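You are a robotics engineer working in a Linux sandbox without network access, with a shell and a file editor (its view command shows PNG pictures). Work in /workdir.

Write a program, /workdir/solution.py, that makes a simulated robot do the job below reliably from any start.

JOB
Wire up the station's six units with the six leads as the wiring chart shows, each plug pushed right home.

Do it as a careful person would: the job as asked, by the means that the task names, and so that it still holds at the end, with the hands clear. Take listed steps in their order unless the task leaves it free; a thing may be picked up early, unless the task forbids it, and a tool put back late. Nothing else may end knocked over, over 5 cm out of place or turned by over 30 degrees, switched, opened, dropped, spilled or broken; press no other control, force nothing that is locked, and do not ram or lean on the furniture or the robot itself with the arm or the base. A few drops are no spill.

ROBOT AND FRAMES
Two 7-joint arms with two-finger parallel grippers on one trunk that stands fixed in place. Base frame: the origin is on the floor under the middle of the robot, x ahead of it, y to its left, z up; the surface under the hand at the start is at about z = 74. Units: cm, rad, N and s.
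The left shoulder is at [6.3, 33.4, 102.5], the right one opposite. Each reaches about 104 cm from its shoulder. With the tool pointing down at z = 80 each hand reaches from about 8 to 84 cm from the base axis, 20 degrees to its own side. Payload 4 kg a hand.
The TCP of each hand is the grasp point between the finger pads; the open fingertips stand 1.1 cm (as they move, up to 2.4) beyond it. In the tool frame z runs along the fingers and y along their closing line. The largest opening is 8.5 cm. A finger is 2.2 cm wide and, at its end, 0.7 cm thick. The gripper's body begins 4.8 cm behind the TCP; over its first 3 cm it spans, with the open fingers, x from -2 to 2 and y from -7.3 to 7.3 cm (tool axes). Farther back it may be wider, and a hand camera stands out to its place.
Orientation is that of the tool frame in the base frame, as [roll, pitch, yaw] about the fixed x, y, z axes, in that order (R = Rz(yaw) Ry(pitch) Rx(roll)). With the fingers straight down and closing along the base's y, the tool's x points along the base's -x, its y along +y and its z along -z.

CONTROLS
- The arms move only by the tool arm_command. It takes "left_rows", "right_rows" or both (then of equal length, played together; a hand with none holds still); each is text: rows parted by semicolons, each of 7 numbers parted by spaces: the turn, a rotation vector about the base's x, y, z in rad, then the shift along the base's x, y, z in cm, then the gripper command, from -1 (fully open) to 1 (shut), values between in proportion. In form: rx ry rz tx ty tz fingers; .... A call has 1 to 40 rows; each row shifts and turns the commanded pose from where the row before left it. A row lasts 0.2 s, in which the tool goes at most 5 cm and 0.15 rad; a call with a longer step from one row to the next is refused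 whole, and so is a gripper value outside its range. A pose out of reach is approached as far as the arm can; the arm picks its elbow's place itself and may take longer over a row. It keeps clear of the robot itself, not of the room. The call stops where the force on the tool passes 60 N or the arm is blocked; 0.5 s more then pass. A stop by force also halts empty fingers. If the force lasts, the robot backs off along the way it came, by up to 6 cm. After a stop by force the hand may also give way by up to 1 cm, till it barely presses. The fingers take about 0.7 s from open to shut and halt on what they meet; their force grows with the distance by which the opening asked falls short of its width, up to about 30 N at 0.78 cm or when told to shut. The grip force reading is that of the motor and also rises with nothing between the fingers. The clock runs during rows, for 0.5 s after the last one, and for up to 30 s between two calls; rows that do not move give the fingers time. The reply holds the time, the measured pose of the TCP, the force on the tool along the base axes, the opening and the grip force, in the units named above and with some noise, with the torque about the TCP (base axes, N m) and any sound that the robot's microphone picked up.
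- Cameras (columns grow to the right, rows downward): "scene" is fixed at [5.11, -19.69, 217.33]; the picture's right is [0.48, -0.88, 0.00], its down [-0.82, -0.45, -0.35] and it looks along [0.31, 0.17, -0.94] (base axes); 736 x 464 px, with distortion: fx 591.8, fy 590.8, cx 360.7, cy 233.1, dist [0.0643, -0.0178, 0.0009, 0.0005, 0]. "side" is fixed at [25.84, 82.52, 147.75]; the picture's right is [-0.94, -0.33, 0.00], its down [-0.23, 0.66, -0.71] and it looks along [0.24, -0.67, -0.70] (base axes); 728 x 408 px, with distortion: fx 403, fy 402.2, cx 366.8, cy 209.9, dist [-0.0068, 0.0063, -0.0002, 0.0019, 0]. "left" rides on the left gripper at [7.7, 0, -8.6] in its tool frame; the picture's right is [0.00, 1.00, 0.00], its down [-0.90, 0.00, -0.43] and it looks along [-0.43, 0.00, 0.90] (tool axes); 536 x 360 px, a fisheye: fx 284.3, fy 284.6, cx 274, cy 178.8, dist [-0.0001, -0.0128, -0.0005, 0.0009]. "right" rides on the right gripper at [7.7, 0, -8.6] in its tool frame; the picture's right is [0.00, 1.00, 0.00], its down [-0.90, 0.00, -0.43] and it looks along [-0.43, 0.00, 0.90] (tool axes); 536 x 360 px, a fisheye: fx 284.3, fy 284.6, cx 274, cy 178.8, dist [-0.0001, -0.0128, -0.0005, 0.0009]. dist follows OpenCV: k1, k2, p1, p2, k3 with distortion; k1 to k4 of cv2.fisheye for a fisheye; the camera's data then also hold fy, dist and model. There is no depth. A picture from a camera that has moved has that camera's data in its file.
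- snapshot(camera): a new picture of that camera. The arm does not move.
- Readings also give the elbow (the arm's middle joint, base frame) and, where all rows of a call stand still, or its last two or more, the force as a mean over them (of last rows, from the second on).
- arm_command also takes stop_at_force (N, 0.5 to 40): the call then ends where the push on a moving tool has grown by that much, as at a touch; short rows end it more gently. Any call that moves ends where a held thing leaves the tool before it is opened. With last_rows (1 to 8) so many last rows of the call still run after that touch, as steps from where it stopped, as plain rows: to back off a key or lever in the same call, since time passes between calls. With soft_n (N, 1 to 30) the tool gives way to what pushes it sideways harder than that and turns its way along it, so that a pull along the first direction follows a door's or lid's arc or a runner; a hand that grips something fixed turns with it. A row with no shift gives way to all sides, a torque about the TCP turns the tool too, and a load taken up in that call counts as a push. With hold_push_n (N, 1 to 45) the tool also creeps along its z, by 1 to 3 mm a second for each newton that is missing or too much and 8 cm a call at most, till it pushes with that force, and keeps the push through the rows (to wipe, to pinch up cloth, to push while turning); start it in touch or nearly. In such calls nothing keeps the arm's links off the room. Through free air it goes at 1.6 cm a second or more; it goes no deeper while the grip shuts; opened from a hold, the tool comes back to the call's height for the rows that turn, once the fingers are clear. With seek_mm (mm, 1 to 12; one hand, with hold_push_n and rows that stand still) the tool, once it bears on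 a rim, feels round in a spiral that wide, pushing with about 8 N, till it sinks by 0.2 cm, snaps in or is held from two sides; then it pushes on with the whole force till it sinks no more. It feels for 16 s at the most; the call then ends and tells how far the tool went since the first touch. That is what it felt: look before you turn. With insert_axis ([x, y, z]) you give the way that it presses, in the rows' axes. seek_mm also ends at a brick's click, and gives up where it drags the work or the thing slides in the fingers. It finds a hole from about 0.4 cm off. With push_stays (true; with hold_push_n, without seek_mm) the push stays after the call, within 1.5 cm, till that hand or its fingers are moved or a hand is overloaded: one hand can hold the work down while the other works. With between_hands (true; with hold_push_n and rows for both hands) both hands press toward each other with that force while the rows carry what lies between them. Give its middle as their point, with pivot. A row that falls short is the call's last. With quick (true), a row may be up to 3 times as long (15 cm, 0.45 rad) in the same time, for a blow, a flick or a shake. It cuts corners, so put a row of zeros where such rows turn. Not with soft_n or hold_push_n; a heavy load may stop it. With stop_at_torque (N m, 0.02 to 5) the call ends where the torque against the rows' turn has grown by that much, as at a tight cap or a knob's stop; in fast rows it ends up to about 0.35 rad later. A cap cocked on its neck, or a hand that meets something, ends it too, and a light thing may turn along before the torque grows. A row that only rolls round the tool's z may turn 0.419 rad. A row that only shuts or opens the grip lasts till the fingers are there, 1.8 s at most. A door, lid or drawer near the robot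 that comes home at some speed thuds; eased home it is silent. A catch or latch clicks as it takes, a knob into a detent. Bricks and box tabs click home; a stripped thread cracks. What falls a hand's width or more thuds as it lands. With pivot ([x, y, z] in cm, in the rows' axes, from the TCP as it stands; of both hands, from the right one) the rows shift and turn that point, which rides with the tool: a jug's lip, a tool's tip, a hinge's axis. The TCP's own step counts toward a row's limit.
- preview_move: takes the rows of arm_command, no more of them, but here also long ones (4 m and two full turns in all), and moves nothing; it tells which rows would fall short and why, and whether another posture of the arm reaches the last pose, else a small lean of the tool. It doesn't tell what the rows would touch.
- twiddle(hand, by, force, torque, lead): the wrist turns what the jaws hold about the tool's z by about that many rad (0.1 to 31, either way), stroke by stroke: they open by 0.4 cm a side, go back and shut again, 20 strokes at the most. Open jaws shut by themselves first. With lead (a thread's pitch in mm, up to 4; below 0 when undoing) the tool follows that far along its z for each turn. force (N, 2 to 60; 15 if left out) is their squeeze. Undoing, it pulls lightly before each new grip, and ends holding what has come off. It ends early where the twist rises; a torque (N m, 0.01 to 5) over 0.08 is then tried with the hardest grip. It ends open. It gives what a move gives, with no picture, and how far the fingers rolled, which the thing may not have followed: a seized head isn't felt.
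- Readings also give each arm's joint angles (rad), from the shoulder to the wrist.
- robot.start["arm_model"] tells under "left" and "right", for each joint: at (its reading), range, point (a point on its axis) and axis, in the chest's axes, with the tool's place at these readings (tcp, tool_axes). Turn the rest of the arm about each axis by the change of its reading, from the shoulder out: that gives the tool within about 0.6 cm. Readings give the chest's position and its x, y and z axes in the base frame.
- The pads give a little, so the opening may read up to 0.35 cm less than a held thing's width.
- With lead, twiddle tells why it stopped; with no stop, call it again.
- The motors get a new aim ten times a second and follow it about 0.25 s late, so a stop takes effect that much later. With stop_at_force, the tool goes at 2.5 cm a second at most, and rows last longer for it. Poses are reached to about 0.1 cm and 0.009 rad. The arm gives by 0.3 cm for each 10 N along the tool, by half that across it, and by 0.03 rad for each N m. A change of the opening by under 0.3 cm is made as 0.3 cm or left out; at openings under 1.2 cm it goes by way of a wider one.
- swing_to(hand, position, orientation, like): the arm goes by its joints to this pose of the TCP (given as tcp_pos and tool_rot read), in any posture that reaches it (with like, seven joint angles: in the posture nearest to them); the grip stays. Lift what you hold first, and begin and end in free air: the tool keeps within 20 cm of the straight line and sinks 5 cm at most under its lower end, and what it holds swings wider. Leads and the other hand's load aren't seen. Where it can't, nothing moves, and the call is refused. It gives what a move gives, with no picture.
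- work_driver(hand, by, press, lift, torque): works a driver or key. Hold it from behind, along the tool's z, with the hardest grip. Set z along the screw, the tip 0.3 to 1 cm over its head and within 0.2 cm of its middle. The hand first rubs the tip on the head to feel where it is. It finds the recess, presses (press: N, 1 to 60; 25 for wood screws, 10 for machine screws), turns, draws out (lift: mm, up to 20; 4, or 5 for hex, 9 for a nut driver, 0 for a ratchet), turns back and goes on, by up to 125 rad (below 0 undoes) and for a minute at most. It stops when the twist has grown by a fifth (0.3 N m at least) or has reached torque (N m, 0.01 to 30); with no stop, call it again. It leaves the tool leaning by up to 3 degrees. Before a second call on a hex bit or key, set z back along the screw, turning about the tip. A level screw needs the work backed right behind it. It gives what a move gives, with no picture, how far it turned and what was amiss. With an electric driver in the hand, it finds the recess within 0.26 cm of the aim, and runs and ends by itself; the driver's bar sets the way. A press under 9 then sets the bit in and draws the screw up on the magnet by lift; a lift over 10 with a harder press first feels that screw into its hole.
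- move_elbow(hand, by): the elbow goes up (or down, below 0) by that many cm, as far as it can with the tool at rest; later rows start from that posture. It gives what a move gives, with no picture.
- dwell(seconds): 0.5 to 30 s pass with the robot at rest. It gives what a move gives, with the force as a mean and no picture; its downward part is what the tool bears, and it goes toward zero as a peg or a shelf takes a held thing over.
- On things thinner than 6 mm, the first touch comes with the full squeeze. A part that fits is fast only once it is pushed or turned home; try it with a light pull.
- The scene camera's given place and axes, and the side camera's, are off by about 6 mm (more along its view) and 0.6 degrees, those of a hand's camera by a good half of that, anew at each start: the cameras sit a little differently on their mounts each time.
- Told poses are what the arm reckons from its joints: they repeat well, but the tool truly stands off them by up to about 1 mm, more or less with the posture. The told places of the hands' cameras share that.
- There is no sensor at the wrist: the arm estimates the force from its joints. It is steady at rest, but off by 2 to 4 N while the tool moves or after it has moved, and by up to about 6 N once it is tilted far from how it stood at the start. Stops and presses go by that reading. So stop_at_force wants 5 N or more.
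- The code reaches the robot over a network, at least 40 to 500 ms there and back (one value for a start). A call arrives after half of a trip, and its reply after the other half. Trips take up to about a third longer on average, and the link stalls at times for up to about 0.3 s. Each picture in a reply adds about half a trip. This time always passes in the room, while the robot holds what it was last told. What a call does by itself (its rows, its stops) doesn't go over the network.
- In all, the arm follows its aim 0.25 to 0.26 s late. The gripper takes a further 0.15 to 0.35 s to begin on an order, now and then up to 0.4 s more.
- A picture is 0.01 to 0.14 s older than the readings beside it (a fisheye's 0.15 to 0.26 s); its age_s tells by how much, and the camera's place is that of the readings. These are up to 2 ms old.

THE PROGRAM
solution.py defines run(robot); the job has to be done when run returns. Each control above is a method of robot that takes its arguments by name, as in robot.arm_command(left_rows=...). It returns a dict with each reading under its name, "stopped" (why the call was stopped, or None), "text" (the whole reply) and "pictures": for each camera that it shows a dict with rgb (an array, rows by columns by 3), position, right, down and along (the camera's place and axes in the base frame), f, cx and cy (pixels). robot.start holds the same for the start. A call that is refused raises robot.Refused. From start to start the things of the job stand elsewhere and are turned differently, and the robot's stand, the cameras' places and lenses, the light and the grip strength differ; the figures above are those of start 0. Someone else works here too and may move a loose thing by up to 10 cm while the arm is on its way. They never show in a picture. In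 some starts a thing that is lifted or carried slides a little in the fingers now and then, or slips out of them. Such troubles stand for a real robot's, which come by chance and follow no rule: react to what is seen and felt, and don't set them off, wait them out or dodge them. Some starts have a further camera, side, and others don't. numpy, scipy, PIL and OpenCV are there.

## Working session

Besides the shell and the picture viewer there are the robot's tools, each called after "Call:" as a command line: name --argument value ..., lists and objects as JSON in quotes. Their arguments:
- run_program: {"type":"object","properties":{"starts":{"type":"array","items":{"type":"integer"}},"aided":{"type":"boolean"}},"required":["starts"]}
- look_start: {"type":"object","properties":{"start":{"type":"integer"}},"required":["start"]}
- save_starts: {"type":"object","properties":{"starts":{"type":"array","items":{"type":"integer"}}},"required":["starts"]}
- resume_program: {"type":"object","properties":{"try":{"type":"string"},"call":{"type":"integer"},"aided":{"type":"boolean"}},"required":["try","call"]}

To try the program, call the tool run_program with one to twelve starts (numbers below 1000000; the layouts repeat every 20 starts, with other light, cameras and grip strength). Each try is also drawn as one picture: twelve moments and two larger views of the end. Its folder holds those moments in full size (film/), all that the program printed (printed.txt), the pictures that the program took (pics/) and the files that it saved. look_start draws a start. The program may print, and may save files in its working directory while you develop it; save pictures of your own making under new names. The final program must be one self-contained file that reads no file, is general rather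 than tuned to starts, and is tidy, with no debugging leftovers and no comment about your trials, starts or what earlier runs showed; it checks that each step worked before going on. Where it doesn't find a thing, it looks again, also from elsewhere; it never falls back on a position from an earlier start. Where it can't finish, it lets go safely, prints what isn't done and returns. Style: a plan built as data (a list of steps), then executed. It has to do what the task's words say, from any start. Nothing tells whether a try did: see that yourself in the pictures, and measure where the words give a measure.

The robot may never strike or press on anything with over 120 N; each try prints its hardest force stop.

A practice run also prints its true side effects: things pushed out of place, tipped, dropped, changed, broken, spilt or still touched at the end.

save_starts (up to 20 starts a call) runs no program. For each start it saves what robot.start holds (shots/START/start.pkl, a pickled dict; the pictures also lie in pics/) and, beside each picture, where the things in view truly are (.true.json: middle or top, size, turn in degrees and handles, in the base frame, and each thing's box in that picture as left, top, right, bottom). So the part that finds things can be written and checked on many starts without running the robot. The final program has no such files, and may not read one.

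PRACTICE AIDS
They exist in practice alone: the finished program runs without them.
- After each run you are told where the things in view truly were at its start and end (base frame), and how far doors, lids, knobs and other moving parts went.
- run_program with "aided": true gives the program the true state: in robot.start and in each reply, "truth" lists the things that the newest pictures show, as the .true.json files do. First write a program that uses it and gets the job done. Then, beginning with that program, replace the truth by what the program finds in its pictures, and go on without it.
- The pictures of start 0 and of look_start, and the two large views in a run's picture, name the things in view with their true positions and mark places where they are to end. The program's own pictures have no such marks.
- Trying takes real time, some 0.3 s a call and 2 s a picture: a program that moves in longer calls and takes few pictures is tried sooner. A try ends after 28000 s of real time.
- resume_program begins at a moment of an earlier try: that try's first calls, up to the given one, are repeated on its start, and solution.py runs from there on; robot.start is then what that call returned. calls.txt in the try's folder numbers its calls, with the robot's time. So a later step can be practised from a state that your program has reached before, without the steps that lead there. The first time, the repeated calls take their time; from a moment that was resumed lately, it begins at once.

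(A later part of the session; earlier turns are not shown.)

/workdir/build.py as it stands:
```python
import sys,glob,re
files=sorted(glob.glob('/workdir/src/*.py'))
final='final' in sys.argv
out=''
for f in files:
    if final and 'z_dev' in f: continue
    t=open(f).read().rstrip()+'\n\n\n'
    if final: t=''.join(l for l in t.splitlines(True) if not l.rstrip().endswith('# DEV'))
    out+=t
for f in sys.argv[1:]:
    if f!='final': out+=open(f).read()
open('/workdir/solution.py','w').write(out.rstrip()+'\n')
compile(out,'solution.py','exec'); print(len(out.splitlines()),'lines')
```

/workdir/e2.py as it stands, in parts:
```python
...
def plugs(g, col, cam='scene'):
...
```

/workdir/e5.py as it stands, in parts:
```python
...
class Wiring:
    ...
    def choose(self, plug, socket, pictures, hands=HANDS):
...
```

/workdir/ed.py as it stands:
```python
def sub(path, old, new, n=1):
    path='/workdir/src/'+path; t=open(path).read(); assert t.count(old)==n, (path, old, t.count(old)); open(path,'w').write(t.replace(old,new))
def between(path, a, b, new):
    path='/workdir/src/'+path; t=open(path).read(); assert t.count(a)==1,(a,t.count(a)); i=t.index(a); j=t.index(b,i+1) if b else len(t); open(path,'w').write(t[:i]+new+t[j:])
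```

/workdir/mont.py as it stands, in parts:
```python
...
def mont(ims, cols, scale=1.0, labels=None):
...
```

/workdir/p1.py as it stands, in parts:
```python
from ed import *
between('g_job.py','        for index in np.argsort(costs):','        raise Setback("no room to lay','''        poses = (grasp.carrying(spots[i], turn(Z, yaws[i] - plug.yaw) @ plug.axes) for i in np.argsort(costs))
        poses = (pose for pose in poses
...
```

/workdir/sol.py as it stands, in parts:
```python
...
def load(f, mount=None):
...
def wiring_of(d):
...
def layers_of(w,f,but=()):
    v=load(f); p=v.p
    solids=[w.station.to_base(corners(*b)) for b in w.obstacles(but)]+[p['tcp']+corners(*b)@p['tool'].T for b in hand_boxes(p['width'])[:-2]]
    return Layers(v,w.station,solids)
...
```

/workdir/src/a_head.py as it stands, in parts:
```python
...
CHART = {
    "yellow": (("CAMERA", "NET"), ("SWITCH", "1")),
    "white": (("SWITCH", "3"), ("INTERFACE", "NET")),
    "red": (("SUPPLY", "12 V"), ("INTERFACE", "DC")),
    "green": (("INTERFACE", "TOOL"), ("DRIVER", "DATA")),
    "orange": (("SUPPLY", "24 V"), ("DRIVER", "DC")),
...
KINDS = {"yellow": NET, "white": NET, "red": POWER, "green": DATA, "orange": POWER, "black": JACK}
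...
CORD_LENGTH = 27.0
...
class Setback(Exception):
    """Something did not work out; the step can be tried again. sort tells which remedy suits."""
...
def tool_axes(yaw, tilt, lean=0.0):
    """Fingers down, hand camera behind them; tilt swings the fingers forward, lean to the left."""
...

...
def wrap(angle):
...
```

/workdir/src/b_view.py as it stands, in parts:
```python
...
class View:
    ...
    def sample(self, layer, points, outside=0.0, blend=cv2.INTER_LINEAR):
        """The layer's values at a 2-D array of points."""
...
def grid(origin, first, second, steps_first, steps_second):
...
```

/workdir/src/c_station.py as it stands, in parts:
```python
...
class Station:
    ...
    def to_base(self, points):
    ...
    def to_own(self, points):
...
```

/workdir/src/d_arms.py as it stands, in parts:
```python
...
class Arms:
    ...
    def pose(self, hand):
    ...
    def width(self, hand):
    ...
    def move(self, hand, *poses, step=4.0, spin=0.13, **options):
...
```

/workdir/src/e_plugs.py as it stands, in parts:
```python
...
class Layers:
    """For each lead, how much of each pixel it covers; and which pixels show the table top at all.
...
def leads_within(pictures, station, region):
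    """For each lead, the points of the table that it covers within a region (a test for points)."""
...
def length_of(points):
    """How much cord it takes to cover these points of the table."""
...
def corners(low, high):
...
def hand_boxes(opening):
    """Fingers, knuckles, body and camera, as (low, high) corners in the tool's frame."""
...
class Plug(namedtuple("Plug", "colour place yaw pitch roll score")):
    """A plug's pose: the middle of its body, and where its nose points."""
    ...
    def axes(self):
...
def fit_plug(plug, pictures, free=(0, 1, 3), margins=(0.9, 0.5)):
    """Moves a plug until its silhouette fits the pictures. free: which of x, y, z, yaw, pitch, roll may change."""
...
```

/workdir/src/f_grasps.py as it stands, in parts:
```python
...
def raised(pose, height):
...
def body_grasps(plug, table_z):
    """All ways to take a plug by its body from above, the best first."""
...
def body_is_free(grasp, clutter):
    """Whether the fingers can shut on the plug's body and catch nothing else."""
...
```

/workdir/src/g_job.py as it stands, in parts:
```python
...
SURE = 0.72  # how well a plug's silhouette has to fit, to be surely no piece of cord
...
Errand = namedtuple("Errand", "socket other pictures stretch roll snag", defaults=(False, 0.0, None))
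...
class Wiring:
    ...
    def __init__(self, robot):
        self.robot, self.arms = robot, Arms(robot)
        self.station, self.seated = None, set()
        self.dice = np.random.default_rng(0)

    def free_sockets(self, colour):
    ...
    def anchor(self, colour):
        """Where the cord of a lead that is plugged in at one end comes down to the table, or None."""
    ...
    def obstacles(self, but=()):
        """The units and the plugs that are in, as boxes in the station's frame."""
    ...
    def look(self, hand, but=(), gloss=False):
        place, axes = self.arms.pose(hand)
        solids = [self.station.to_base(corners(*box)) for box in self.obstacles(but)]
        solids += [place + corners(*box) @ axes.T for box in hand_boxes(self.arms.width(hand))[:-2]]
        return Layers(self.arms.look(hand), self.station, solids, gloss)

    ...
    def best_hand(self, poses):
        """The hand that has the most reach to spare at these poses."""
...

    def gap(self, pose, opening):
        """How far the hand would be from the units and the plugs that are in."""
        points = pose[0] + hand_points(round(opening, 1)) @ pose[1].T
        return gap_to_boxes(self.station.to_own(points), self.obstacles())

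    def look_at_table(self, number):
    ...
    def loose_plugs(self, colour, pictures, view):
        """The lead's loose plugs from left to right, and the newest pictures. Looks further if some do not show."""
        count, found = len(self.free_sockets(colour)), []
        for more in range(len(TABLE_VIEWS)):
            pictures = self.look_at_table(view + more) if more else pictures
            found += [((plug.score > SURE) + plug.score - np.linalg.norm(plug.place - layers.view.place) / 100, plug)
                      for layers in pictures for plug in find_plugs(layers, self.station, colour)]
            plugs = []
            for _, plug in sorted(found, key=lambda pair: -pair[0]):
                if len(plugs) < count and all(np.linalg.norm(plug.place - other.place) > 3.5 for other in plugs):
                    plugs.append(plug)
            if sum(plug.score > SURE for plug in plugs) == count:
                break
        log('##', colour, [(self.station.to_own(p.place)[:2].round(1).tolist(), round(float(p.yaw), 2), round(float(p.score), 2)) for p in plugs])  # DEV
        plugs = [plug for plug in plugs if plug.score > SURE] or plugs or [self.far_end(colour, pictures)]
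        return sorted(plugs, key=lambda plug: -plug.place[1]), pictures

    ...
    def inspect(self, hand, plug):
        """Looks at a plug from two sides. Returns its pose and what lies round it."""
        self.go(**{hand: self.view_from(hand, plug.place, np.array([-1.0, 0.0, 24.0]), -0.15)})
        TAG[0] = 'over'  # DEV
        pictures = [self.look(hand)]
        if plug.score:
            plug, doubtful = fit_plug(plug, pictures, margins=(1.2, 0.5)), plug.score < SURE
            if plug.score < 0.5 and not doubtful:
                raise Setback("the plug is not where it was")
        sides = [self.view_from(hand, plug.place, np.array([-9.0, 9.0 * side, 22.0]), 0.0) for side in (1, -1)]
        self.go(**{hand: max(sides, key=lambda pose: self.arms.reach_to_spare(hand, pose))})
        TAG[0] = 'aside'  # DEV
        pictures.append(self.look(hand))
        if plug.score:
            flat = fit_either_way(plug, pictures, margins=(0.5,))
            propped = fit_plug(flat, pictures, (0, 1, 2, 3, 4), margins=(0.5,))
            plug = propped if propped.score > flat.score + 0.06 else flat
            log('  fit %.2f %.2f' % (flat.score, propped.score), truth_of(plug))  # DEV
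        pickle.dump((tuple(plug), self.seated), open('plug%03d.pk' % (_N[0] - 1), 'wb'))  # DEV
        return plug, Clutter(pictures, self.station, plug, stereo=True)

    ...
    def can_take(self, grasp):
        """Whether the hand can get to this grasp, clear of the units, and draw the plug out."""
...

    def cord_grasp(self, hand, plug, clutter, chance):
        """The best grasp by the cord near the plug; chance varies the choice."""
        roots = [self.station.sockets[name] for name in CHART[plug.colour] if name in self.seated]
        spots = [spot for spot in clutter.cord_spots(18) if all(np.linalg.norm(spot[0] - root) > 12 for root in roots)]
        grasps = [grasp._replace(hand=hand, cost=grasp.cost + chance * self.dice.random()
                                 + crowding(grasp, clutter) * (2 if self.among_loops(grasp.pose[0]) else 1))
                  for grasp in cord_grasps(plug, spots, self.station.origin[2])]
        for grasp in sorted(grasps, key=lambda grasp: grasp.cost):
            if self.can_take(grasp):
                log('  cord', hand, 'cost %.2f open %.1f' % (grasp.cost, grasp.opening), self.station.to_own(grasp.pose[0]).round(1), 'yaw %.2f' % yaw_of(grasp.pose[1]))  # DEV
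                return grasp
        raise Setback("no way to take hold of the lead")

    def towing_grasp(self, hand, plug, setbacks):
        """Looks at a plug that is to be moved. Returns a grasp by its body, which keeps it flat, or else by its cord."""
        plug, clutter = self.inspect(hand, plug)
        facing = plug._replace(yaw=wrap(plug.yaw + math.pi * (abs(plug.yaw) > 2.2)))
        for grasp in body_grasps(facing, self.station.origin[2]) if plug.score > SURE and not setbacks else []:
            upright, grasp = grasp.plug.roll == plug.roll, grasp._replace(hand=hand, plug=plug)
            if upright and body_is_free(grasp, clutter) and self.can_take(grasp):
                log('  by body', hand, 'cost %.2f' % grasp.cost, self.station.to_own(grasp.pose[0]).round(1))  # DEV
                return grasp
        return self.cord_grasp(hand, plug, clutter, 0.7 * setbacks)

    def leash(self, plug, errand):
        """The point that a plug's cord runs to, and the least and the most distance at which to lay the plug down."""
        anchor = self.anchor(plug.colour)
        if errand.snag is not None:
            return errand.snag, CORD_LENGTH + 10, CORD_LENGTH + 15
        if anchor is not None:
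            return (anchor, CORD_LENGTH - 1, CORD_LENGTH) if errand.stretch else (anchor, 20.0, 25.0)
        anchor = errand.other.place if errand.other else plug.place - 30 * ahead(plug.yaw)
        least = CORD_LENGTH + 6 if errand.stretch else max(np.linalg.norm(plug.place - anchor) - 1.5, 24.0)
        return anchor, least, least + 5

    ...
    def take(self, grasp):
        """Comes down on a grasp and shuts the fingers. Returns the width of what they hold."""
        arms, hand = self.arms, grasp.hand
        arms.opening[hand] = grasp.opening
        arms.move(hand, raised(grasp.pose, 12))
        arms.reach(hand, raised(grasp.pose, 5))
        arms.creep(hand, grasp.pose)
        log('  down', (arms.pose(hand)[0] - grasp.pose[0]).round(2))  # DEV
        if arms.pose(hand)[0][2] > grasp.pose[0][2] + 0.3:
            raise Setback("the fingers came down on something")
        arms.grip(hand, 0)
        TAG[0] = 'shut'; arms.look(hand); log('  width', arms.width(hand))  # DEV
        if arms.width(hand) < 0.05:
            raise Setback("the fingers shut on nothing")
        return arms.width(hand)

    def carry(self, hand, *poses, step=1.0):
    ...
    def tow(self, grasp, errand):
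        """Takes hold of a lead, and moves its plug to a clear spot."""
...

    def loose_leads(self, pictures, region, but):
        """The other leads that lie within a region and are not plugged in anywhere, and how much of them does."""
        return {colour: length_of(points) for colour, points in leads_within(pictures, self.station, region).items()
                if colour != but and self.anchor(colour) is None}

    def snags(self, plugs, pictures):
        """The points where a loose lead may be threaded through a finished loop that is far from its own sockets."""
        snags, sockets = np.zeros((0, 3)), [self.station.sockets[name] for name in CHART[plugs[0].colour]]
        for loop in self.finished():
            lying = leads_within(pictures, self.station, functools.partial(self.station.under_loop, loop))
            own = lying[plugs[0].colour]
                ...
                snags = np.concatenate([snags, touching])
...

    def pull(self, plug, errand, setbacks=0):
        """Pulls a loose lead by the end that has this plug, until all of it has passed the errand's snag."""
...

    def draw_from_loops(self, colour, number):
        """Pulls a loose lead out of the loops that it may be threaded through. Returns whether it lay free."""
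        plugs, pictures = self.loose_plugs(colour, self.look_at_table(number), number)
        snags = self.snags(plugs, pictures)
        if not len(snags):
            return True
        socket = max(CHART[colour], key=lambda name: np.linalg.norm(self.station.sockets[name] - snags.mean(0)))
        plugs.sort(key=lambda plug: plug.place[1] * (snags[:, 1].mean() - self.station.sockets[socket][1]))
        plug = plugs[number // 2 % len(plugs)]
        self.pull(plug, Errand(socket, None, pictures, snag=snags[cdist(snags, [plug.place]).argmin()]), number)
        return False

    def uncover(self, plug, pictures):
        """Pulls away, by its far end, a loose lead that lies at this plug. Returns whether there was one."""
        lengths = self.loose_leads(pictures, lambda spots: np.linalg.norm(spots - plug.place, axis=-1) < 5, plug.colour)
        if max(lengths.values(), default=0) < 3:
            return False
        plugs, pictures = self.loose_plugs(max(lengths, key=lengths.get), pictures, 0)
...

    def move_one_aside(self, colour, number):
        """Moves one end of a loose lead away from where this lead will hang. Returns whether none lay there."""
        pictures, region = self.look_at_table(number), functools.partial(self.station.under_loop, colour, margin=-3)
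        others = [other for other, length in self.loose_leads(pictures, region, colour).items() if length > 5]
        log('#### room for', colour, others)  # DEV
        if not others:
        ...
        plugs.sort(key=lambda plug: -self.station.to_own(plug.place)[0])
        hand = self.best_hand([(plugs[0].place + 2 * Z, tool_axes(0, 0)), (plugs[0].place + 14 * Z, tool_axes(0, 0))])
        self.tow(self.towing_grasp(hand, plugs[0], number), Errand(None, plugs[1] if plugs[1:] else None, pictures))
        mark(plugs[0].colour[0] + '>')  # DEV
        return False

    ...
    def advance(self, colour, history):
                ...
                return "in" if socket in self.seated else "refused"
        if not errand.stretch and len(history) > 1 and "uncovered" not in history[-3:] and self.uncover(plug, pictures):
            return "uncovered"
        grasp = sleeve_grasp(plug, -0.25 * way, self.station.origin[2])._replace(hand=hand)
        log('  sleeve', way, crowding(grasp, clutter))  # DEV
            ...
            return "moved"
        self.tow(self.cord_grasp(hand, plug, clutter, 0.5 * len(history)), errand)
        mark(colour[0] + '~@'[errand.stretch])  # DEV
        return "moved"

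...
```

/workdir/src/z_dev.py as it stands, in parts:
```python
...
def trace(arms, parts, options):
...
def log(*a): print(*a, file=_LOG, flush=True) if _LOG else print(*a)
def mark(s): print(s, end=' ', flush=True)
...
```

View /workdir/v.png

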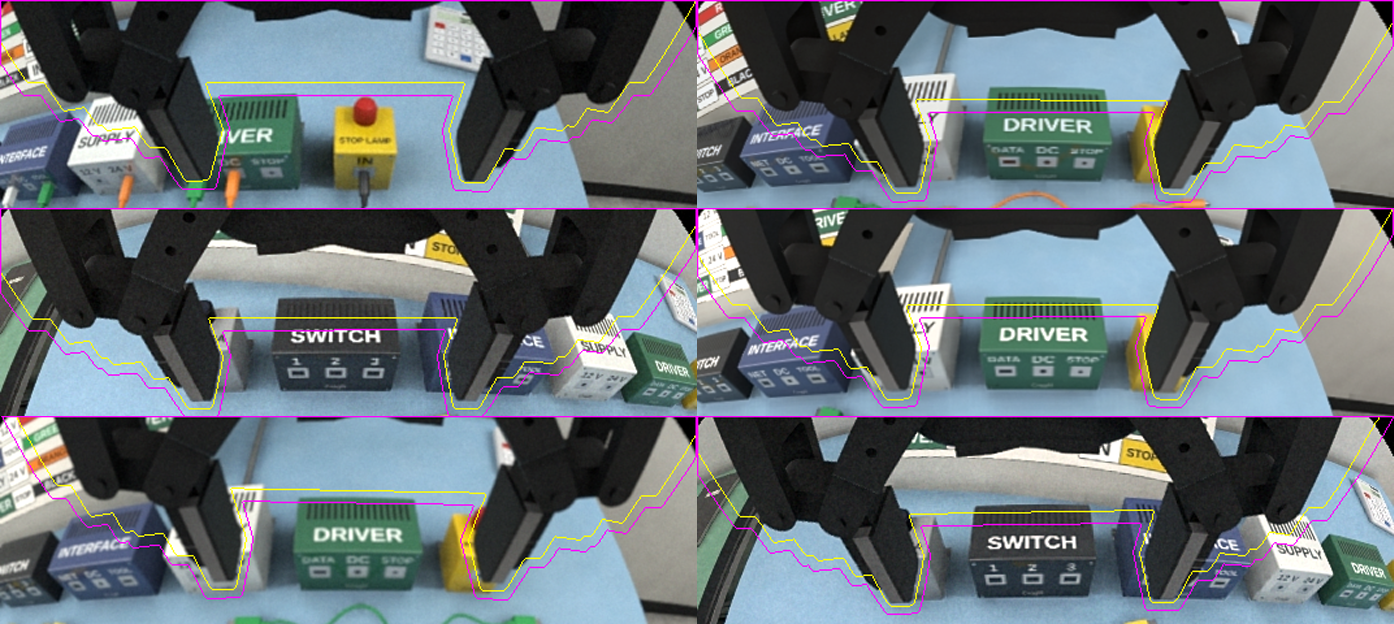

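```bash
cd /workdir && cat > /tmp/e.py <<'EOF'
from ed import *
sub('g_job.py','''        solids += [place + corners(*box) @ axes.T for box in hand_boxes(self.arms.width(hand))[:-2]]
''','''        solids += [place + corners(low - 0.2, high + 0.2) @ axes.T
                   for low, high in hand_boxes(self.arms.width(hand))[:-2]]
''')
sub('g_job.py','''        self.station, self.seated = None, set()
''','''        self.station, self.seated = None, set()
        self.phantoms = {colour: [] for colour in CHART}  # places where a closer look found no plug
''')
sub('g_job.py','''                if len(plugs) < count and all(np.linalg.norm(plug.place - other.place) > 3.5 for other in plugs):
                    plugs.append(plug)
''','''                if (len(plugs) < count and all(np.linalg.norm(plug.place - other.place) > 3.5 for other in plugs)
                        and all(np.linalg.norm(plug.place - place) > 1.0 for place in self.phantoms[colour])):
                    plugs.append(plug)
''')
sub('g_job.py','''            plug, doubtful = fit_plug(plug, pictures, margins=(1.2, 0.5)), plug.score < SURE
            if plug.score < 0.5 and not doubtful:
                raise Setback("the plug is not where it was")
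''','''            seen, plug = plug, fit_plug(plug, pictures, margins=(1.2, 0.5))
            if plug.score < 0.5 and seen.score > SURE:
                self.phantoms[plug.colour].append(seen.place)
                raise Setback("the plug is not where it was")
''')
sub('g_job.py','''Returns a grasp by its body, which keeps it flat, or else by its cord.''','''Returns a grasp by its body, which keeps it flat, or by its cord.''')
EOF
PYTHONPATH=. python3 /tmp/e.py && sed -i "s/corners(\*b)@p\['tool'\].T for b in/corners(b[0]-.2,b[1]+.2)@p['tool'].T for b in/" sol.py && python3 build.py && cat > t31.py <<'EOF'
# seated-check scores with the wider mask, on saved pictures
exec(open('sol.py').read())
import re,sys
worst=[]
for d in sorted(glob.glob('runs/028_*'))[int(sys.argv[1])::2]:
    w=wiring_of(d); last=None; allseat=set(n for c in CHART.values() for n in c)
    for l in open(d+'/trace.txt'):
        if 'picture' in l: last=l.split()[1]
        m=re.match(r"  seated (\(.*?\)) ([\d.]+)",l)
        if m:
            s=eval(m[1]); w.seated.add(s); c=[k for k in CHART if s in CHART[k]][0]; v=load(d+'/'+last); p=v.p
            solids=[w.station.to_base(corners(*b)) for b in w.obstacles([s])]+[p['tcp']+corners(a-.2,b+.2)@p['tool'].T for a,b in hand_boxes(p['width'])[:-2]]
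            home=Plug(c,w.station.sockets[s]-KINDS[c].length/2*w.station.axes[:,0],w.station.yaw,0.,0.,0.)
            pl=fit_plug(home,[Layers(v,w.station,solids,c=='black')]); worst.append((round(pl.score-float(m[2]),2),round(pl.score,2),d[-3:],s))
worst.sort(); print(len(worst),worst[:3],min(w[1] for w in worst))
EOF
python3 t31.py 0 & python3 t31.py 1; wait
```

```text
1596 lines
120 [(np.float64(-0.0), np.float64(0.85), 't63', ('DRIVER', 'STOP')), (np.float64(0.0), np.float64(0.86), 't63', ('STOP LAMP', 'IN')), (np.float64(0.0), np.float64(0.86), 't76', ('DRIVER', 'STOP'))] 0.85
149 [(np.float64(0.0), np.float64(0.85), 't99', ('DRIVER', 'STOP')), (np.float64(-0.0), np.float64(0.86), 't99', ('DRIVER', 'STOP')), (np.float64(0.0), np.float64(0.87), 't64', ('DRIVER', 'STOP'))] 0.85
```

```bash
cd /workdir && cat e13.py; grep -n "snapshot" runs/026_start82/calls.txt | sed -n '33,35p'; grep -n "snapshot" runs/028_start99/calls.txt | sed -n '120,122p'; grep -B1 -A0 "p033_" runs/026_start82/trace.txt | cut -c1-60; grep -B1 "p121_" runs/028_start99/trace.txt | cut -c1-60
```

```text
CASES = {
 624: ((56.81, -1.42, -0.0001, 73.99), {'left': [0.09178, -0.62697, 0.30383, 0.00937, -0.00147, 0.00268], 'right': [0.18016, -0.00355, -0.11189, -0.001, 0.00407, -0.00288]}, {("CAMERA", "NET"), ("SWITCH", "1")}, 'white'),
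 120: ((66.86, -16.43, 0.0003, 74.01), {'left': [0.2643, -0.21026, 0.76233, -0.00474, 0.00126, 0.00251], 'right': [-0.07915, -0.04734, -0.23852, -0.00223, 0.00157, 0.00079]}, set(), 'yellow'),
 377: ((66.78, -1.45, 0.0002, 73.97), {'left': [0.32218, -0.16768, -0.63622, -0.00523, -0.00245, -0.00112], 'right': [-0.22972, -0.29318, -0.48766, -0.00655, -0.00117, 0.00526]}, {("CAMERA", "NET")}, 'yellow'),
}
def run(robot):
    w = Wiring(robot)
    t = robot.start['t']
    st, mount, seated, colour = CASES[min(CASES, key=lambda k: abs(k - t))]
    w.station = Station(*st)
    w.arms.mount = {k: np.array(v) for k, v in mount.items()}
    w.seated = seated
    try: w.attempt(w.connect, colour)
    except TimeUp: print('TIME UP')
    print(w.seated, w.arms.reply['t'])
106:106 191.3 s snapshot
108:108 194.1 s snapshot
109:109 194.4 s snapshot
408:408 758.2 s snapshot
414:414 767.2 s snapshot
420:420 780.7 s snapshot
t=193.9 right n=8 d=[-0.0, 0.05, 0.0, 1.94, 26.59, -2.99] o=
   picture p033_left_survey.pkl
t=780.3 right n=19 d=[-0.06, 0.03, -2.22, 3.34, 4.34, 11.03]
   picture p121_left_survey.pkl
```

```bash
cd /workdir && cat > mkres.py <<'EOF'
# mkres.py RUN:PIC:colour ... -> e14.py (resume harness), prints the call to resume from
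import sys,glob,pickle,re
cases={}
for a in sys.argv[1:]:
    run,pic,colour=a.split(':'); d='runs/'+run; pic=int(pic)
    o,y,s=pickle.load(open(d+'/station.pk','rb')); mount={}; seated=set()
    for f in sorted(glob.glob(d+'/p*.pkl'))[12:pic+2]:
        p=pickle.load(open(f,'rb')); mount[p['hand']]=p['mount'].round(5).tolist()
    for l in open(d+'/trace.txt'):
        if 'picture p%03d_'%pic in l: break
        m=re.match(r"  seated (\(.*?\)) ([\d.]+)",l)
        if m and float(m[2])>0.55: seated.add(eval(m[1]))
    snaps=[l.split() for l in open(d+'/calls.txt') if 'snapshot' in l]
    call,t=int(snaps[pic][0])-1,float(snaps[pic][1]); print(run,'call',call,t)
    cases[t]=((float(o[0]),float(o[1]),float(y),float(o[2])),mount,seated,colour)
open('e14.py','w').write('CASES = %r\n'%cases+open('e13.py').read().split('}\ndef run')[1].join(['def run','']))
EOF
python3 mkres.py 026_start82:33:yellow 028_start99:121:black && python3 build.py e14.py && tail -12 solution.py | cut -c1-100
```

```text
026_start82 call 107 194.1
028_start99 call 419 780.7
1607 lines

CASES = {194.1: ((56.76628720468206, -1.4060745115883277, 0.0005718942427598286, 73.98001039875679),
def run(robot):
    w = Wiring(robot)
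    t = robot.start['t']
    st, mount, seated, colour = CASES[min(CASES, key=lambda k: abs(k - t))]
    w.station = Station(*st)
    w.arms.mount = {k: np.array(v) for k, v in mount.items()}
    w.seated = seated
    try: w.attempt(w.connect, colour)
    except TimeUp: print('TIME UP')
    print(w.seated, w.arms.reply['t'])
```

Call:
resume_program --try "026_start82" --call 107

```text
start 82: the program ran to its end; ended at 678 s after 307 calls; force stops 0; side effects: none; picture: runs/029_start82/film.png
truly, at the start (base frame, cm): yellow lead middle [45.4, 15.8, 74.4]; yellow plug middle [45.2, 31.5, 74.8], turned -5.0 degrees; yellow plug middle [46.4, 0.0, 74.7], turned -177.0 degrees; white lead middle [42.0, 23.8, 74.4]; white plug middle [41.1, 39.9, 74.7], turned 5.0 degrees; white plug middle [43.6, 7.7, 74.7], turned -173.0 degrees; red lead middle [33.7, 18.5, 74.2]; red plug middle [35.0, 34.3, 74.6], turned -4.0 degrees; red plug middle [32.8, 2.4, 74.6], turned 176.0 degrees; green lead middle [47.9, -19.1, 74.2]; green plug middle [51.7, -3.6, 74.5], turned -14.0 degrees; green plug middle [44.0, -34.6, 74.5], turned 166.0 degrees; orange lead middle [37.1, -17.8, 74.2]; orange plug middle [39.6, -2.0, 74.6], turned -9.0 degrees; orange plug middle [34.6, -33.6, 74.6], turned 171.0 degrees; black lead middle [39.5, -30.0, 74.3]
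truly, at the end (base frame, cm): yellow lead middle [46.9, 32.8, 76.1]; yellow plug middle [55.5, 36.5, 78.0], turned -90.0 degrees; yellow plug middle [55.5, 26.5, 78.0], turned -90.0 degrees; white lead middle [40.1, 34.7, 74.4]; white plug middle [36.3, 50.3, 74.7], turned 12.0 degrees; white plug middle [40.6, 18.8, 74.7], turned 174.0 degrees; red lead middle [33.7, 18.5, 74.2]; red plug middle [35.0, 34.3, 74.6], turned -5.0 degrees; red plug middle [32.8, 2.4, 74.6], turned 176.0 degrees; green lead middle [47.9, -19.1, 74.2]; green plug middle [51.7, -3.6, 74.5], turned -14.0 degrees; green plug middle [44.0, -34.6, 74.5], turned 166.0 degrees; orange lead middle [37.1, -17.8, 74.2]; orange plug middle [39.6, -2.0, 74.6], turned -9.0 degrees; orange plug middle [34.6, -33.6, 74.6], turned 171.0 degrees; black lead middle [39.5, -30.0, 74.3]
!(came down on something) !(came down on something) w< !(came down on something) !(came down on something) !(came down on something) w< !(came down on something) !(came down on something) !(came down on something) w< y~ y~ y~ y+ {('SWITCH', '1'), ('CAMERA', 'NET')} 677.3
```

Call:
resume_program --try "028_start99" --call 419

```text
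start 99: the program ran to its end; ended at 878 s after 62 calls; force stops 0; side effects: none; picture: runs/030_start99/film.png
truly, at the start (base frame, cm): yellow lead middle [67.7, 24.8, 74.3]; yellow plug middle [73.6, 40.0, 74.7], turned -21.0 degrees; yellow plug middle [62.0, 9.6, 74.7], turned 159.0 degrees; white lead middle [53.7, 8.6, 74.3]; white plug middle [53.6, 24.8, 74.7], turned 1.0 degrees; white plug middle [54.1, -7.7, 74.7], turned -179.0 degrees; red lead middle [46.2, 20.2, 74.2]; red plug middle [48.0, 35.9, 74.6], turned -6.0 degrees; red plug middle [44.7, 4.1, 74.6], turned 174.0 degrees; green lead middle [64.9, -21.1, 74.2]; green plug middle [68.4, -5.6, 74.5], turned -13.0 degrees; green plug middle [61.3, -36.7, 74.5], turned 167.0 degrees; orange lead middle [51.8, -29.1, 74.2]; orange plug middle [49.3, -13.3, 74.6], turned 9.0 degrees; orange plug middle [54.3, -44.8, 74.6], turned -170.0 degrees; black lead middle [52.1, -23.0, 74.5]
truly, at the end (base frame, cm): yellow lead middle [61.9, 27.8, 76.7]; yellow plug middle [70.5, 31.5, 78.0], turned -90.0 degrees; yellow plug middle [70.5, 21.5, 78.0], turned -90.0 degrees; white lead middle [62.0, 9.6, 76.7]; white plug middle [70.5, 13.5, 78.0], turned -90.0 degrees; white plug middle [70.5, 4.3, 78.1], turned -90.0 degrees; red lead middle [46.2, 20.2, 74.2]; red plug middle [48.0, 35.9, 74.6], turned -6.0 degrees; red plug middle [44.7, 4.1, 74.6], turned 174.0 degrees; green lead middle [63.8, -15.9, 76.9]; green plug middle [70.2, -4.3, 78.0], turned -90.0 degrees; green plug middle [70.2, -27.5, 78.0], turned -91.0 degrees; orange lead middle [62.1, -26.2, 76.6]; orange plug middle [70.3, -18.3, 78.0], turned -90.0 degrees; orange plug middle [70.3, -31.5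, 78.0], turned -90.0 degrees; black lead middle [62.1, -38.4, 77.6]
b~ b+ {('DRIVER', 'DATA'), ('INTERFACE', 'NET'), ('DRIVER', 'DC'), ('CAMERA', 'NET'), ('DRIVER', 'STOP'), ('SWITCH', '3'), ('SUPPLY', '24 V'), ('INTERFACE', 'TOOL'), ('SWITCH', '1'), ('STOP LAMP', 'IN')} 877.3
```

```bash
cd /workdir && python3 tr.py runs/029_start82 | grep -E "##|spot|cord|by body|body |SETB" | cut -c1-130 | sed 's/SETBACK.*/MISS/' | head -50; cat > t32.py <<'EOF'
# t32.py RUN ycentre pics...: ortho views
exec(open('sol.py').read())
import sys
d='runs/'+sys.argv[1]; y=float(sys.argv[2]); o=glob.glob(d+'/station.pk'); w=wiring_of(d if o else 'runs/'+sys.argv[3]); ims=[];names=[]
for n in sys.argv[3+(not o):]:
    f=glob.glob(d+'/p%03d_*.pkl'%int(n))[0]; v=load(f)
    sp=grid(w.station.to_base([0,y,0.3]),*w.station.axes.T[:2],np.arange(1,-29,-0.13),np.arange(30,-30,-0.13))
    ims.append(v.sample(v.p['rgb'],sp)[...,::-1].copy()); names.append(n)
cv2.imwrite('v.png',mont(ims,3,1.0,names))
EOF
ls runs/029_start82/*left_survey* | sed 's/.*\/p//;s/_.*//' | tr '\n' ' '
```

```text
000 001 ## yellow [([-15.4, 14.7], -1.36, 0.89)]
 cord left cost 5.01 open 1.8 [-17.2 21.7 2.4] yaw -1.58
 MISS
004 005 ## yellow [([-15.5, 14.7], -1.38, 0.9)]
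 cord left cost 5.38 open 1.8 [-17.2 21.7 2.4] yaw -1.55
 MISS
008 009 ## yellow [([-15.4, 14.7], -1.37, 0.84)]
## white [([-17.0, 17.1], -1.9, 0.92), ([-25.9, 45.4], 1.91, 0.83)]
 cord left cost 1.14 open 1.7 [-24. 40.1 2.4] yaw 2.23
 spot [-22.6 46.9 2.4] yaw 2.12 span 38.5 swerve 0.0 refused 0
015 016 017 ## yellow [([-16.0, 19.7], -1.24, 0.85)]
 cord left cost 5.72 open 2.0 [-18.7 26.6 2.6] yaw -1.59
 MISS
020 021 ## yellow [([-16.1, 19.6], -1.21, 0.87)]
 cord left cost 6.54 open 1.9 [-18.6 26.2 2.4] yaw 1.62
 MISS
024 025 ## yellow [([-16.1, 19.6], -1.24, 0.91)]
 cord left cost 7.87 open 1.9 [-18.7 26.4 2.6] yaw -1.54
 MISS
028 029 ## yellow [([-16.1, 19.6], -1.22, 0.9)]
## white [([-18.1, 21.7], -1.79, 0.91), ([-24.7, 52.1], 1.99, 0.81)]
 cord left cost 1.12 open 1.7 [-22.6 47. 2.4] yaw 2.23
 spot [-22.8 50. 2.4] yaw 2.21 span 36.4 swerve 0.0 refused 0
035 036 037 ## yellow [([-16.7, 22.3], -1.18, 0.89)]
 cord left cost 5.67 open 2.1 [-19.7 29.6 2.3] yaw -1.92
 MISS
040 041 ## yellow [([-16.8, 22.3], -1.19, 0.9)]
 cord left cost 6.44 open 2.1 [-19.6 29.7 2.3] yaw -1.94
 MISS
044 045 ## yellow [([-16.7, 22.3], -1.16, 0.84)]
 cord left cost 6.61 open 2.2 [-19.3 29.8 2.6] yaw -2.00
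 MISS
048 049 ## yellow [([-16.7, 22.2], -1.15, 0.86)]
## white [([-19.0, 24.3], -1.83, 0.88), ([-25.2, 54.8], 2.06, 0.77)]
 by body left cost 0.00 [-25.4 54.6 3.1]
 spot [-25.1 55.6 3.1] yaw 2.10 span 34.1 swerve 0.0 refused 0
055 056 057 ## yellow [([-17.4, 22.9], -1.19, 0.87)]
 cord left cost 9.12 open 3.5 [-18.6 32.2 2.2] yaw 1.37
 spot [-16.9 26.4 2.2] yaw 1.68 span 20.3 swerve 0.0 refused 0
062 063 ## yellow [([-15.5, 16.5], -1.37, 0.85)]
 cord left cost 7.45 open 2.8 [-17.1 22.6 2.3] yaw -1.60
 spot [-13.8 22.1 2.3] yaw -1.39 span 21.5 swerve 0.0 refused 0
067 068 069 ## yellow [([-12.6, 15.6], -1.31, 0.74)]
 cord left cost 9.19 open 2.7 [-14.4 23.4 2.5] yaw -1.16
 spot [-17.5 22.6 2.5] yaw -1.34 span 24.2 swerve 0.0 refused 0
073 074 075 ## yellow [([-11.9, 17.2], -0.64, 0.88)]
 body left ('SWITCH', '1') cost 0.00 lean 0.0 open 2.9
000 004 008 016 020 024 028 036 040 044 048 056 062 068 074 
```

```bash
cd /workdir && cat > /tmp/e.py <<'EOF'
from ed import *
between('g_job.py','    def towing_grasp(','    def leash(','''    def towing_grasp(self, hand, plug, clutter, tries):
        """A grasp by which to move a plug: by either end of its body, which keeps it flat, or else by its cord."""
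        facings = [plug._replace(yaw=yaw) for yaw in (plug.yaw, wrap(plug.yaw + math.pi)) if abs(yaw) < 2.2]
        for facing in facings if plug.score > SURE else []:
            for grasp in body_grasps(facing, self.station.origin[2]):
                upright, grasp = grasp.plug.roll == plug.roll, grasp._replace(hand=hand, plug=plug)
                if upright and not self.flops_at(grasp) and body_is_free(grasp, clutter) and self.can_take(grasp):
                    log('  by body', hand, 'cost %.2f' % grasp.cost, self.station.to_own(grasp.pose[0]).round(1))  # DEV
                    return grasp
        return self.cord_grasp(hand, plug, clutter, tries)

''')
sub('g_job.py','''    def cord_grasp(self, hand, plug, clutter, chance):
        """The best grasp by the cord near the plug; chance varies the choice."""
''','''    def flops_at(self, grasp):
        """How many grasps near this one have failed since the last one that held."""
        return sum(np.linalg.norm((place - grasp.pose[0])[:2]) < 1.5 for place in self.flops)

    def cord_grasp(self, hand, plug, clutter, tries):
        """The best grasp by the cord near the plug. The more tries there have been, the more the choice varies."""
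''')
sub('g_job.py','''cost=grasp.cost + chance * self.dice.random()
''','''cost=grasp.cost + 0.5 * tries * self.dice.random() + 2 * self.flops_at(grasp)
''')
sub('g_job.py','''        self.phantoms = {''','''        self.flops = []  # places where the fingers got no hold
        self.phantoms = {''')
sub('g_job.py','''        arms.opening[hand] = grasp.opening
        arms.move(hand, raised(grasp.pose, 12))
''','''        self.flops.append(grasp.pose[0])
        arms.opening[hand] = grasp.opening
        arms.move(hand, raised(grasp.pose, 12))
''')
sub('g_job.py','''            raise Setback("the fingers shut on nothing")
''','''            raise Setback("the fingers shut on nothing")
        self.flops.clear()
''')
between('g_job.py','    def loose_leads(','    def snags(','')
between('g_job.py','    def pull(self','    def move_one_aside(','''    def draw_from_loops(self, colour, number):
        """Pulls a loose lead toward its sockets, out of the loops that it lies in. Returns whether it lay free."""
        plugs, pictures = self.loose_plugs(colour, self.look_at_table(number), number)
        snags = self.snags(plugs, pictures)
        if not len(snags):
            return True
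        socket = max(CHART[colour], key=lambda name: np.linalg.norm(self.station.sockets[name] - snags.mean(0)))
        way = math.copysign(1, self.station.sockets[socket][1] - snags[:, 1].mean())
        plug = max(plugs, key=lambda plug: way * plug.place[1])
        snag = snags[cdist(snags, [plug.place]).argmin()]
        goal = self.station.to_base([-20, self.station.to_own(snag)[1] + way * (CORD_LENGTH + 5), 0])
        hand = self.hand_for(plug.place, goal)
        self.tow(self.towing_grasp(hand, *self.inspect(hand, plug), number), Errand(socket, None, pictures, snag=snag))
        mark(colour[0] + '<')  # DEV
        return False

''')
sub('g_job.py','''    def gap(self, pose''','''    def hand_for(self, *places):
        """The hand that best reaches these places on the table, and the air above them."""
        return self.best_hand([(place + height * Z, tool_axes(0, 0)) for place in places for height in (2, 14)])

    def gap(self, pose''')
sub('g_job.py','''        others = [other for other, length in self.loose_leads(pictures, region, colour).items() if length > 5]
''','''        others = [other for other, points in leads_within(pictures, self.station, region).items()
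                  if other != colour and self.anchor(other) is None and length_of(points) > 5]
''')
sub('g_job.py','''        hand = self.best_hand([(plugs[0].place + 2 * Z, tool_axes(0, 0)), (plugs[0].place + 14 * Z, tool_axes(0, 0))])
        self.tow(self.towing_grasp(hand, plugs[0], number), Errand(None, plugs[1] if plugs[1:] else None, pictures))
''','''        hand = self.hand_for(plugs[0].place)
        self.tow(self.towing_grasp(hand, *self.inspect(hand, plugs[0]), number),
                 Errand(None, plugs[1] if len(plugs) > 1 else None, pictures))
''')
sub('g_job.py','''        if not errand.stretch and len(history) > 1 and "uncovered" not in history[-3:] and self.uncover(plug, pictures):
            return "uncovered"
''','')
sub('g_job.py','''        self.tow(self.cord_grasp(hand, plug, clutter, 0.5 * len(history)), errand)
''','''        choose = self.towing_grasp if what == "put in" and history.count("moved") % 2 == 0 else self.cord_grasp
        self.tow(choose(hand, plug, clutter, len(history)), errand)
''')
EOF
PYTHONPATH=. python3 /tmp/e.py && python3 build.py e14.py && sed -n '/def advance/,/def connect/p' src/g_job.py
```

```text
1600 lines
    def advance(self, colour, history):
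        """Does the next thing for a lead: puts a plug in, or first moves it. Returns which it did."""
        misses, (what, way) = history.count("missed"), remedy(history)
        plugs, pictures = self.loose_plugs(colour, self.look_at_table(misses), misses)
        plug, socket = self.choose_plug(plugs, misses)
        other = next((other for other in plugs if other is not plug), None)
        errand = Errand(socket, other, pictures, what == "stretch")
        poses = [(plug.place + 2 * Z, tool_axes(plug.yaw, 0.1)), (plug.place + 14 * Z, tool_axes(0, 0))]
        if self.body_grasp(plug, socket, HANDS):
            poses.append((self.station.sockets[socket] + 2 * Z, tool_axes(self.station.yaw, 0.15)))
        hand = self.best_hand(poses)
        plug, clutter = self.inspect(hand, plug)
        if what == "put in" and plug.score > 0.55:
            grasp = self.body_grasp(plug, socket, [hand], clutter)
            if grasp and self.arms.can_follow(hand, raised(grasp.pose, 12), grasp.pose):
                log('  body', hand, socket, 'cost %.2f lean %.1f open %.1f' % (grasp.cost, grasp.plug.roll, grasp.opening))  # DEV
                self.put_in(grasp, errand, crowded=clutter.room("thick", plug.place) < 2.5)
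                mark(colour[0] + '+')  # DEV
                return "in" if socket in self.seated else "refused"
        grasp = sleeve_grasp(plug, -0.25 * way, self.station.origin[2])._replace(hand=hand)
        log('  sleeve', way, crowding(grasp, clutter))  # DEV
        if errand.stretch and not plug.kind.round and crowding(grasp, clutter) < 4 and self.can_take(grasp):
            self.tow(grasp, errand._replace(roll=ROLL * way))
            mark(colour[0] + '@%d' % way)  # DEV
            return "moved"
        choose = self.towing_grasp if what == "put in" and history.count("moved") % 2 == 0 else self.cord_grasp
        self.tow(choose(hand, plug, clutter, len(history)), errand)
        mark(colour[0] + '~@'[errand.stretch])  # DEV
        return "moved"

    def connect(self, colour):
```

Call:
resume_program --try "026_start82" --call 107

```text
start 82: the program ran to its end; ended at 272 s after 49 calls; force stops 0; side effects: none; picture: runs/031_start82/film.png
truly, at the start (base frame, cm): yellow lead middle [45.4, 15.8, 74.4]; yellow plug middle [45.2, 31.5, 74.8], turned -5.0 degrees; yellow plug middle [46.4, 0.0, 74.7], turned -177.0 degrees; white lead middle [42.0, 23.8, 74.4]; white plug middle [41.1, 39.9, 74.7], turned 5.0 degrees; white plug middle [43.6, 7.7, 74.7], turned -173.0 degrees; red lead middle [33.7, 18.5, 74.2]; red plug middle [35.0, 34.3, 74.6], turned -4.0 degrees; red plug middle [32.8, 2.4, 74.6], turned 176.0 degrees; green lead middle [47.9, -19.1, 74.2]; green plug middle [51.7, -3.6, 74.5], turned -14.0 degrees; green plug middle [44.0, -34.6, 74.5], turned 166.0 degrees; orange lead middle [37.1, -17.8, 74.2]; orange plug middle [39.6, -2.0, 74.6], turned -9.0 degrees; orange plug middle [34.6, -33.6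, 74.6], turned 171.0 degrees; black lead middle [39.5, -30.0, 74.3]
truly, at the end (base frame, cm): yellow lead middle [46.8, 32.7, 76.4]; yellow plug middle [55.5, 36.5, 78.0], turned -90.0 degrees; yellow plug middle [55.5, 26.5, 78.1], turned -90.0 degrees; white lead middle [39.3, 33.4, 74.5]; white plug middle [30.8, 46.3, 74.7], turned 49.0 degrees; white plug middle [39.4, 18.1, 74.7], turned 166.0 degrees; red lead middle [33.7, 18.5, 74.2]; red plug middle [35.0, 34.3, 74.6], turned -4.0 degrees; red plug middle [32.8, 2.4, 74.6], turned 176.0 degrees; green lead middle [47.9, -19.1, 74.2]; green plug middle [51.7, -3.6, 74.5], turned -14.0 degrees; green plug middle [44.0, -34.6, 74.5], turned 166.0 degrees; orange lead middle [37.1, -17.8, 74.2]; orange plug middle [39.6, -2.0, 74.6], turned -9.0 degrees; orange plug middle [34.6, -33.6, 74.6], turned 171.0 degrees; black lead middle [39.5, -30.0, 74.3]
y~ y+ {('SWITCH', '1'), ('CAMERA', 'NET')} 272.1
```

```bash
cd /workdir && ls && wc -l src/*
```

```text
base.py
build.py
crop.py
cs.py
cs2.py
e1.py
e10.py
e11.py
e12.py
e13.py
e14.py
e2.py
e3.py
e4.py
e5.py
e8.py
ed.py
fm.py
lay.txt
mkres.py
mont.py
mp.py
o1.txt
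o2.txt
old
p1.py
pics
pv.py
q1.py
rows.pkl
runs
shots
sol.py
solution.py
src
st.py
start0
t1.py
t10.py
t11.py
t12.py
t13.py
t14.py
t15.py
t2.py
t20.py
t21.py
t22.py
t23.py
t24.py
t25.py
t26.py
t27.py
t28.py
t29.py
t3.py
t30.py
t31.py
t32.py
t4.py
t5.py
t6.py
t7.py
t8.py
t9.py
tr.py
v
v.png
v1.png
v2.png
  101 src/a_head.py
   67 src/b_view.py
  115 src/c_station.py
  139 src/d_arms.py
  274 src/e_plugs.py
  159 src/f_grasps.py
  700 src/g_job.py
   26 src/z_dev.py
 1581 total
```

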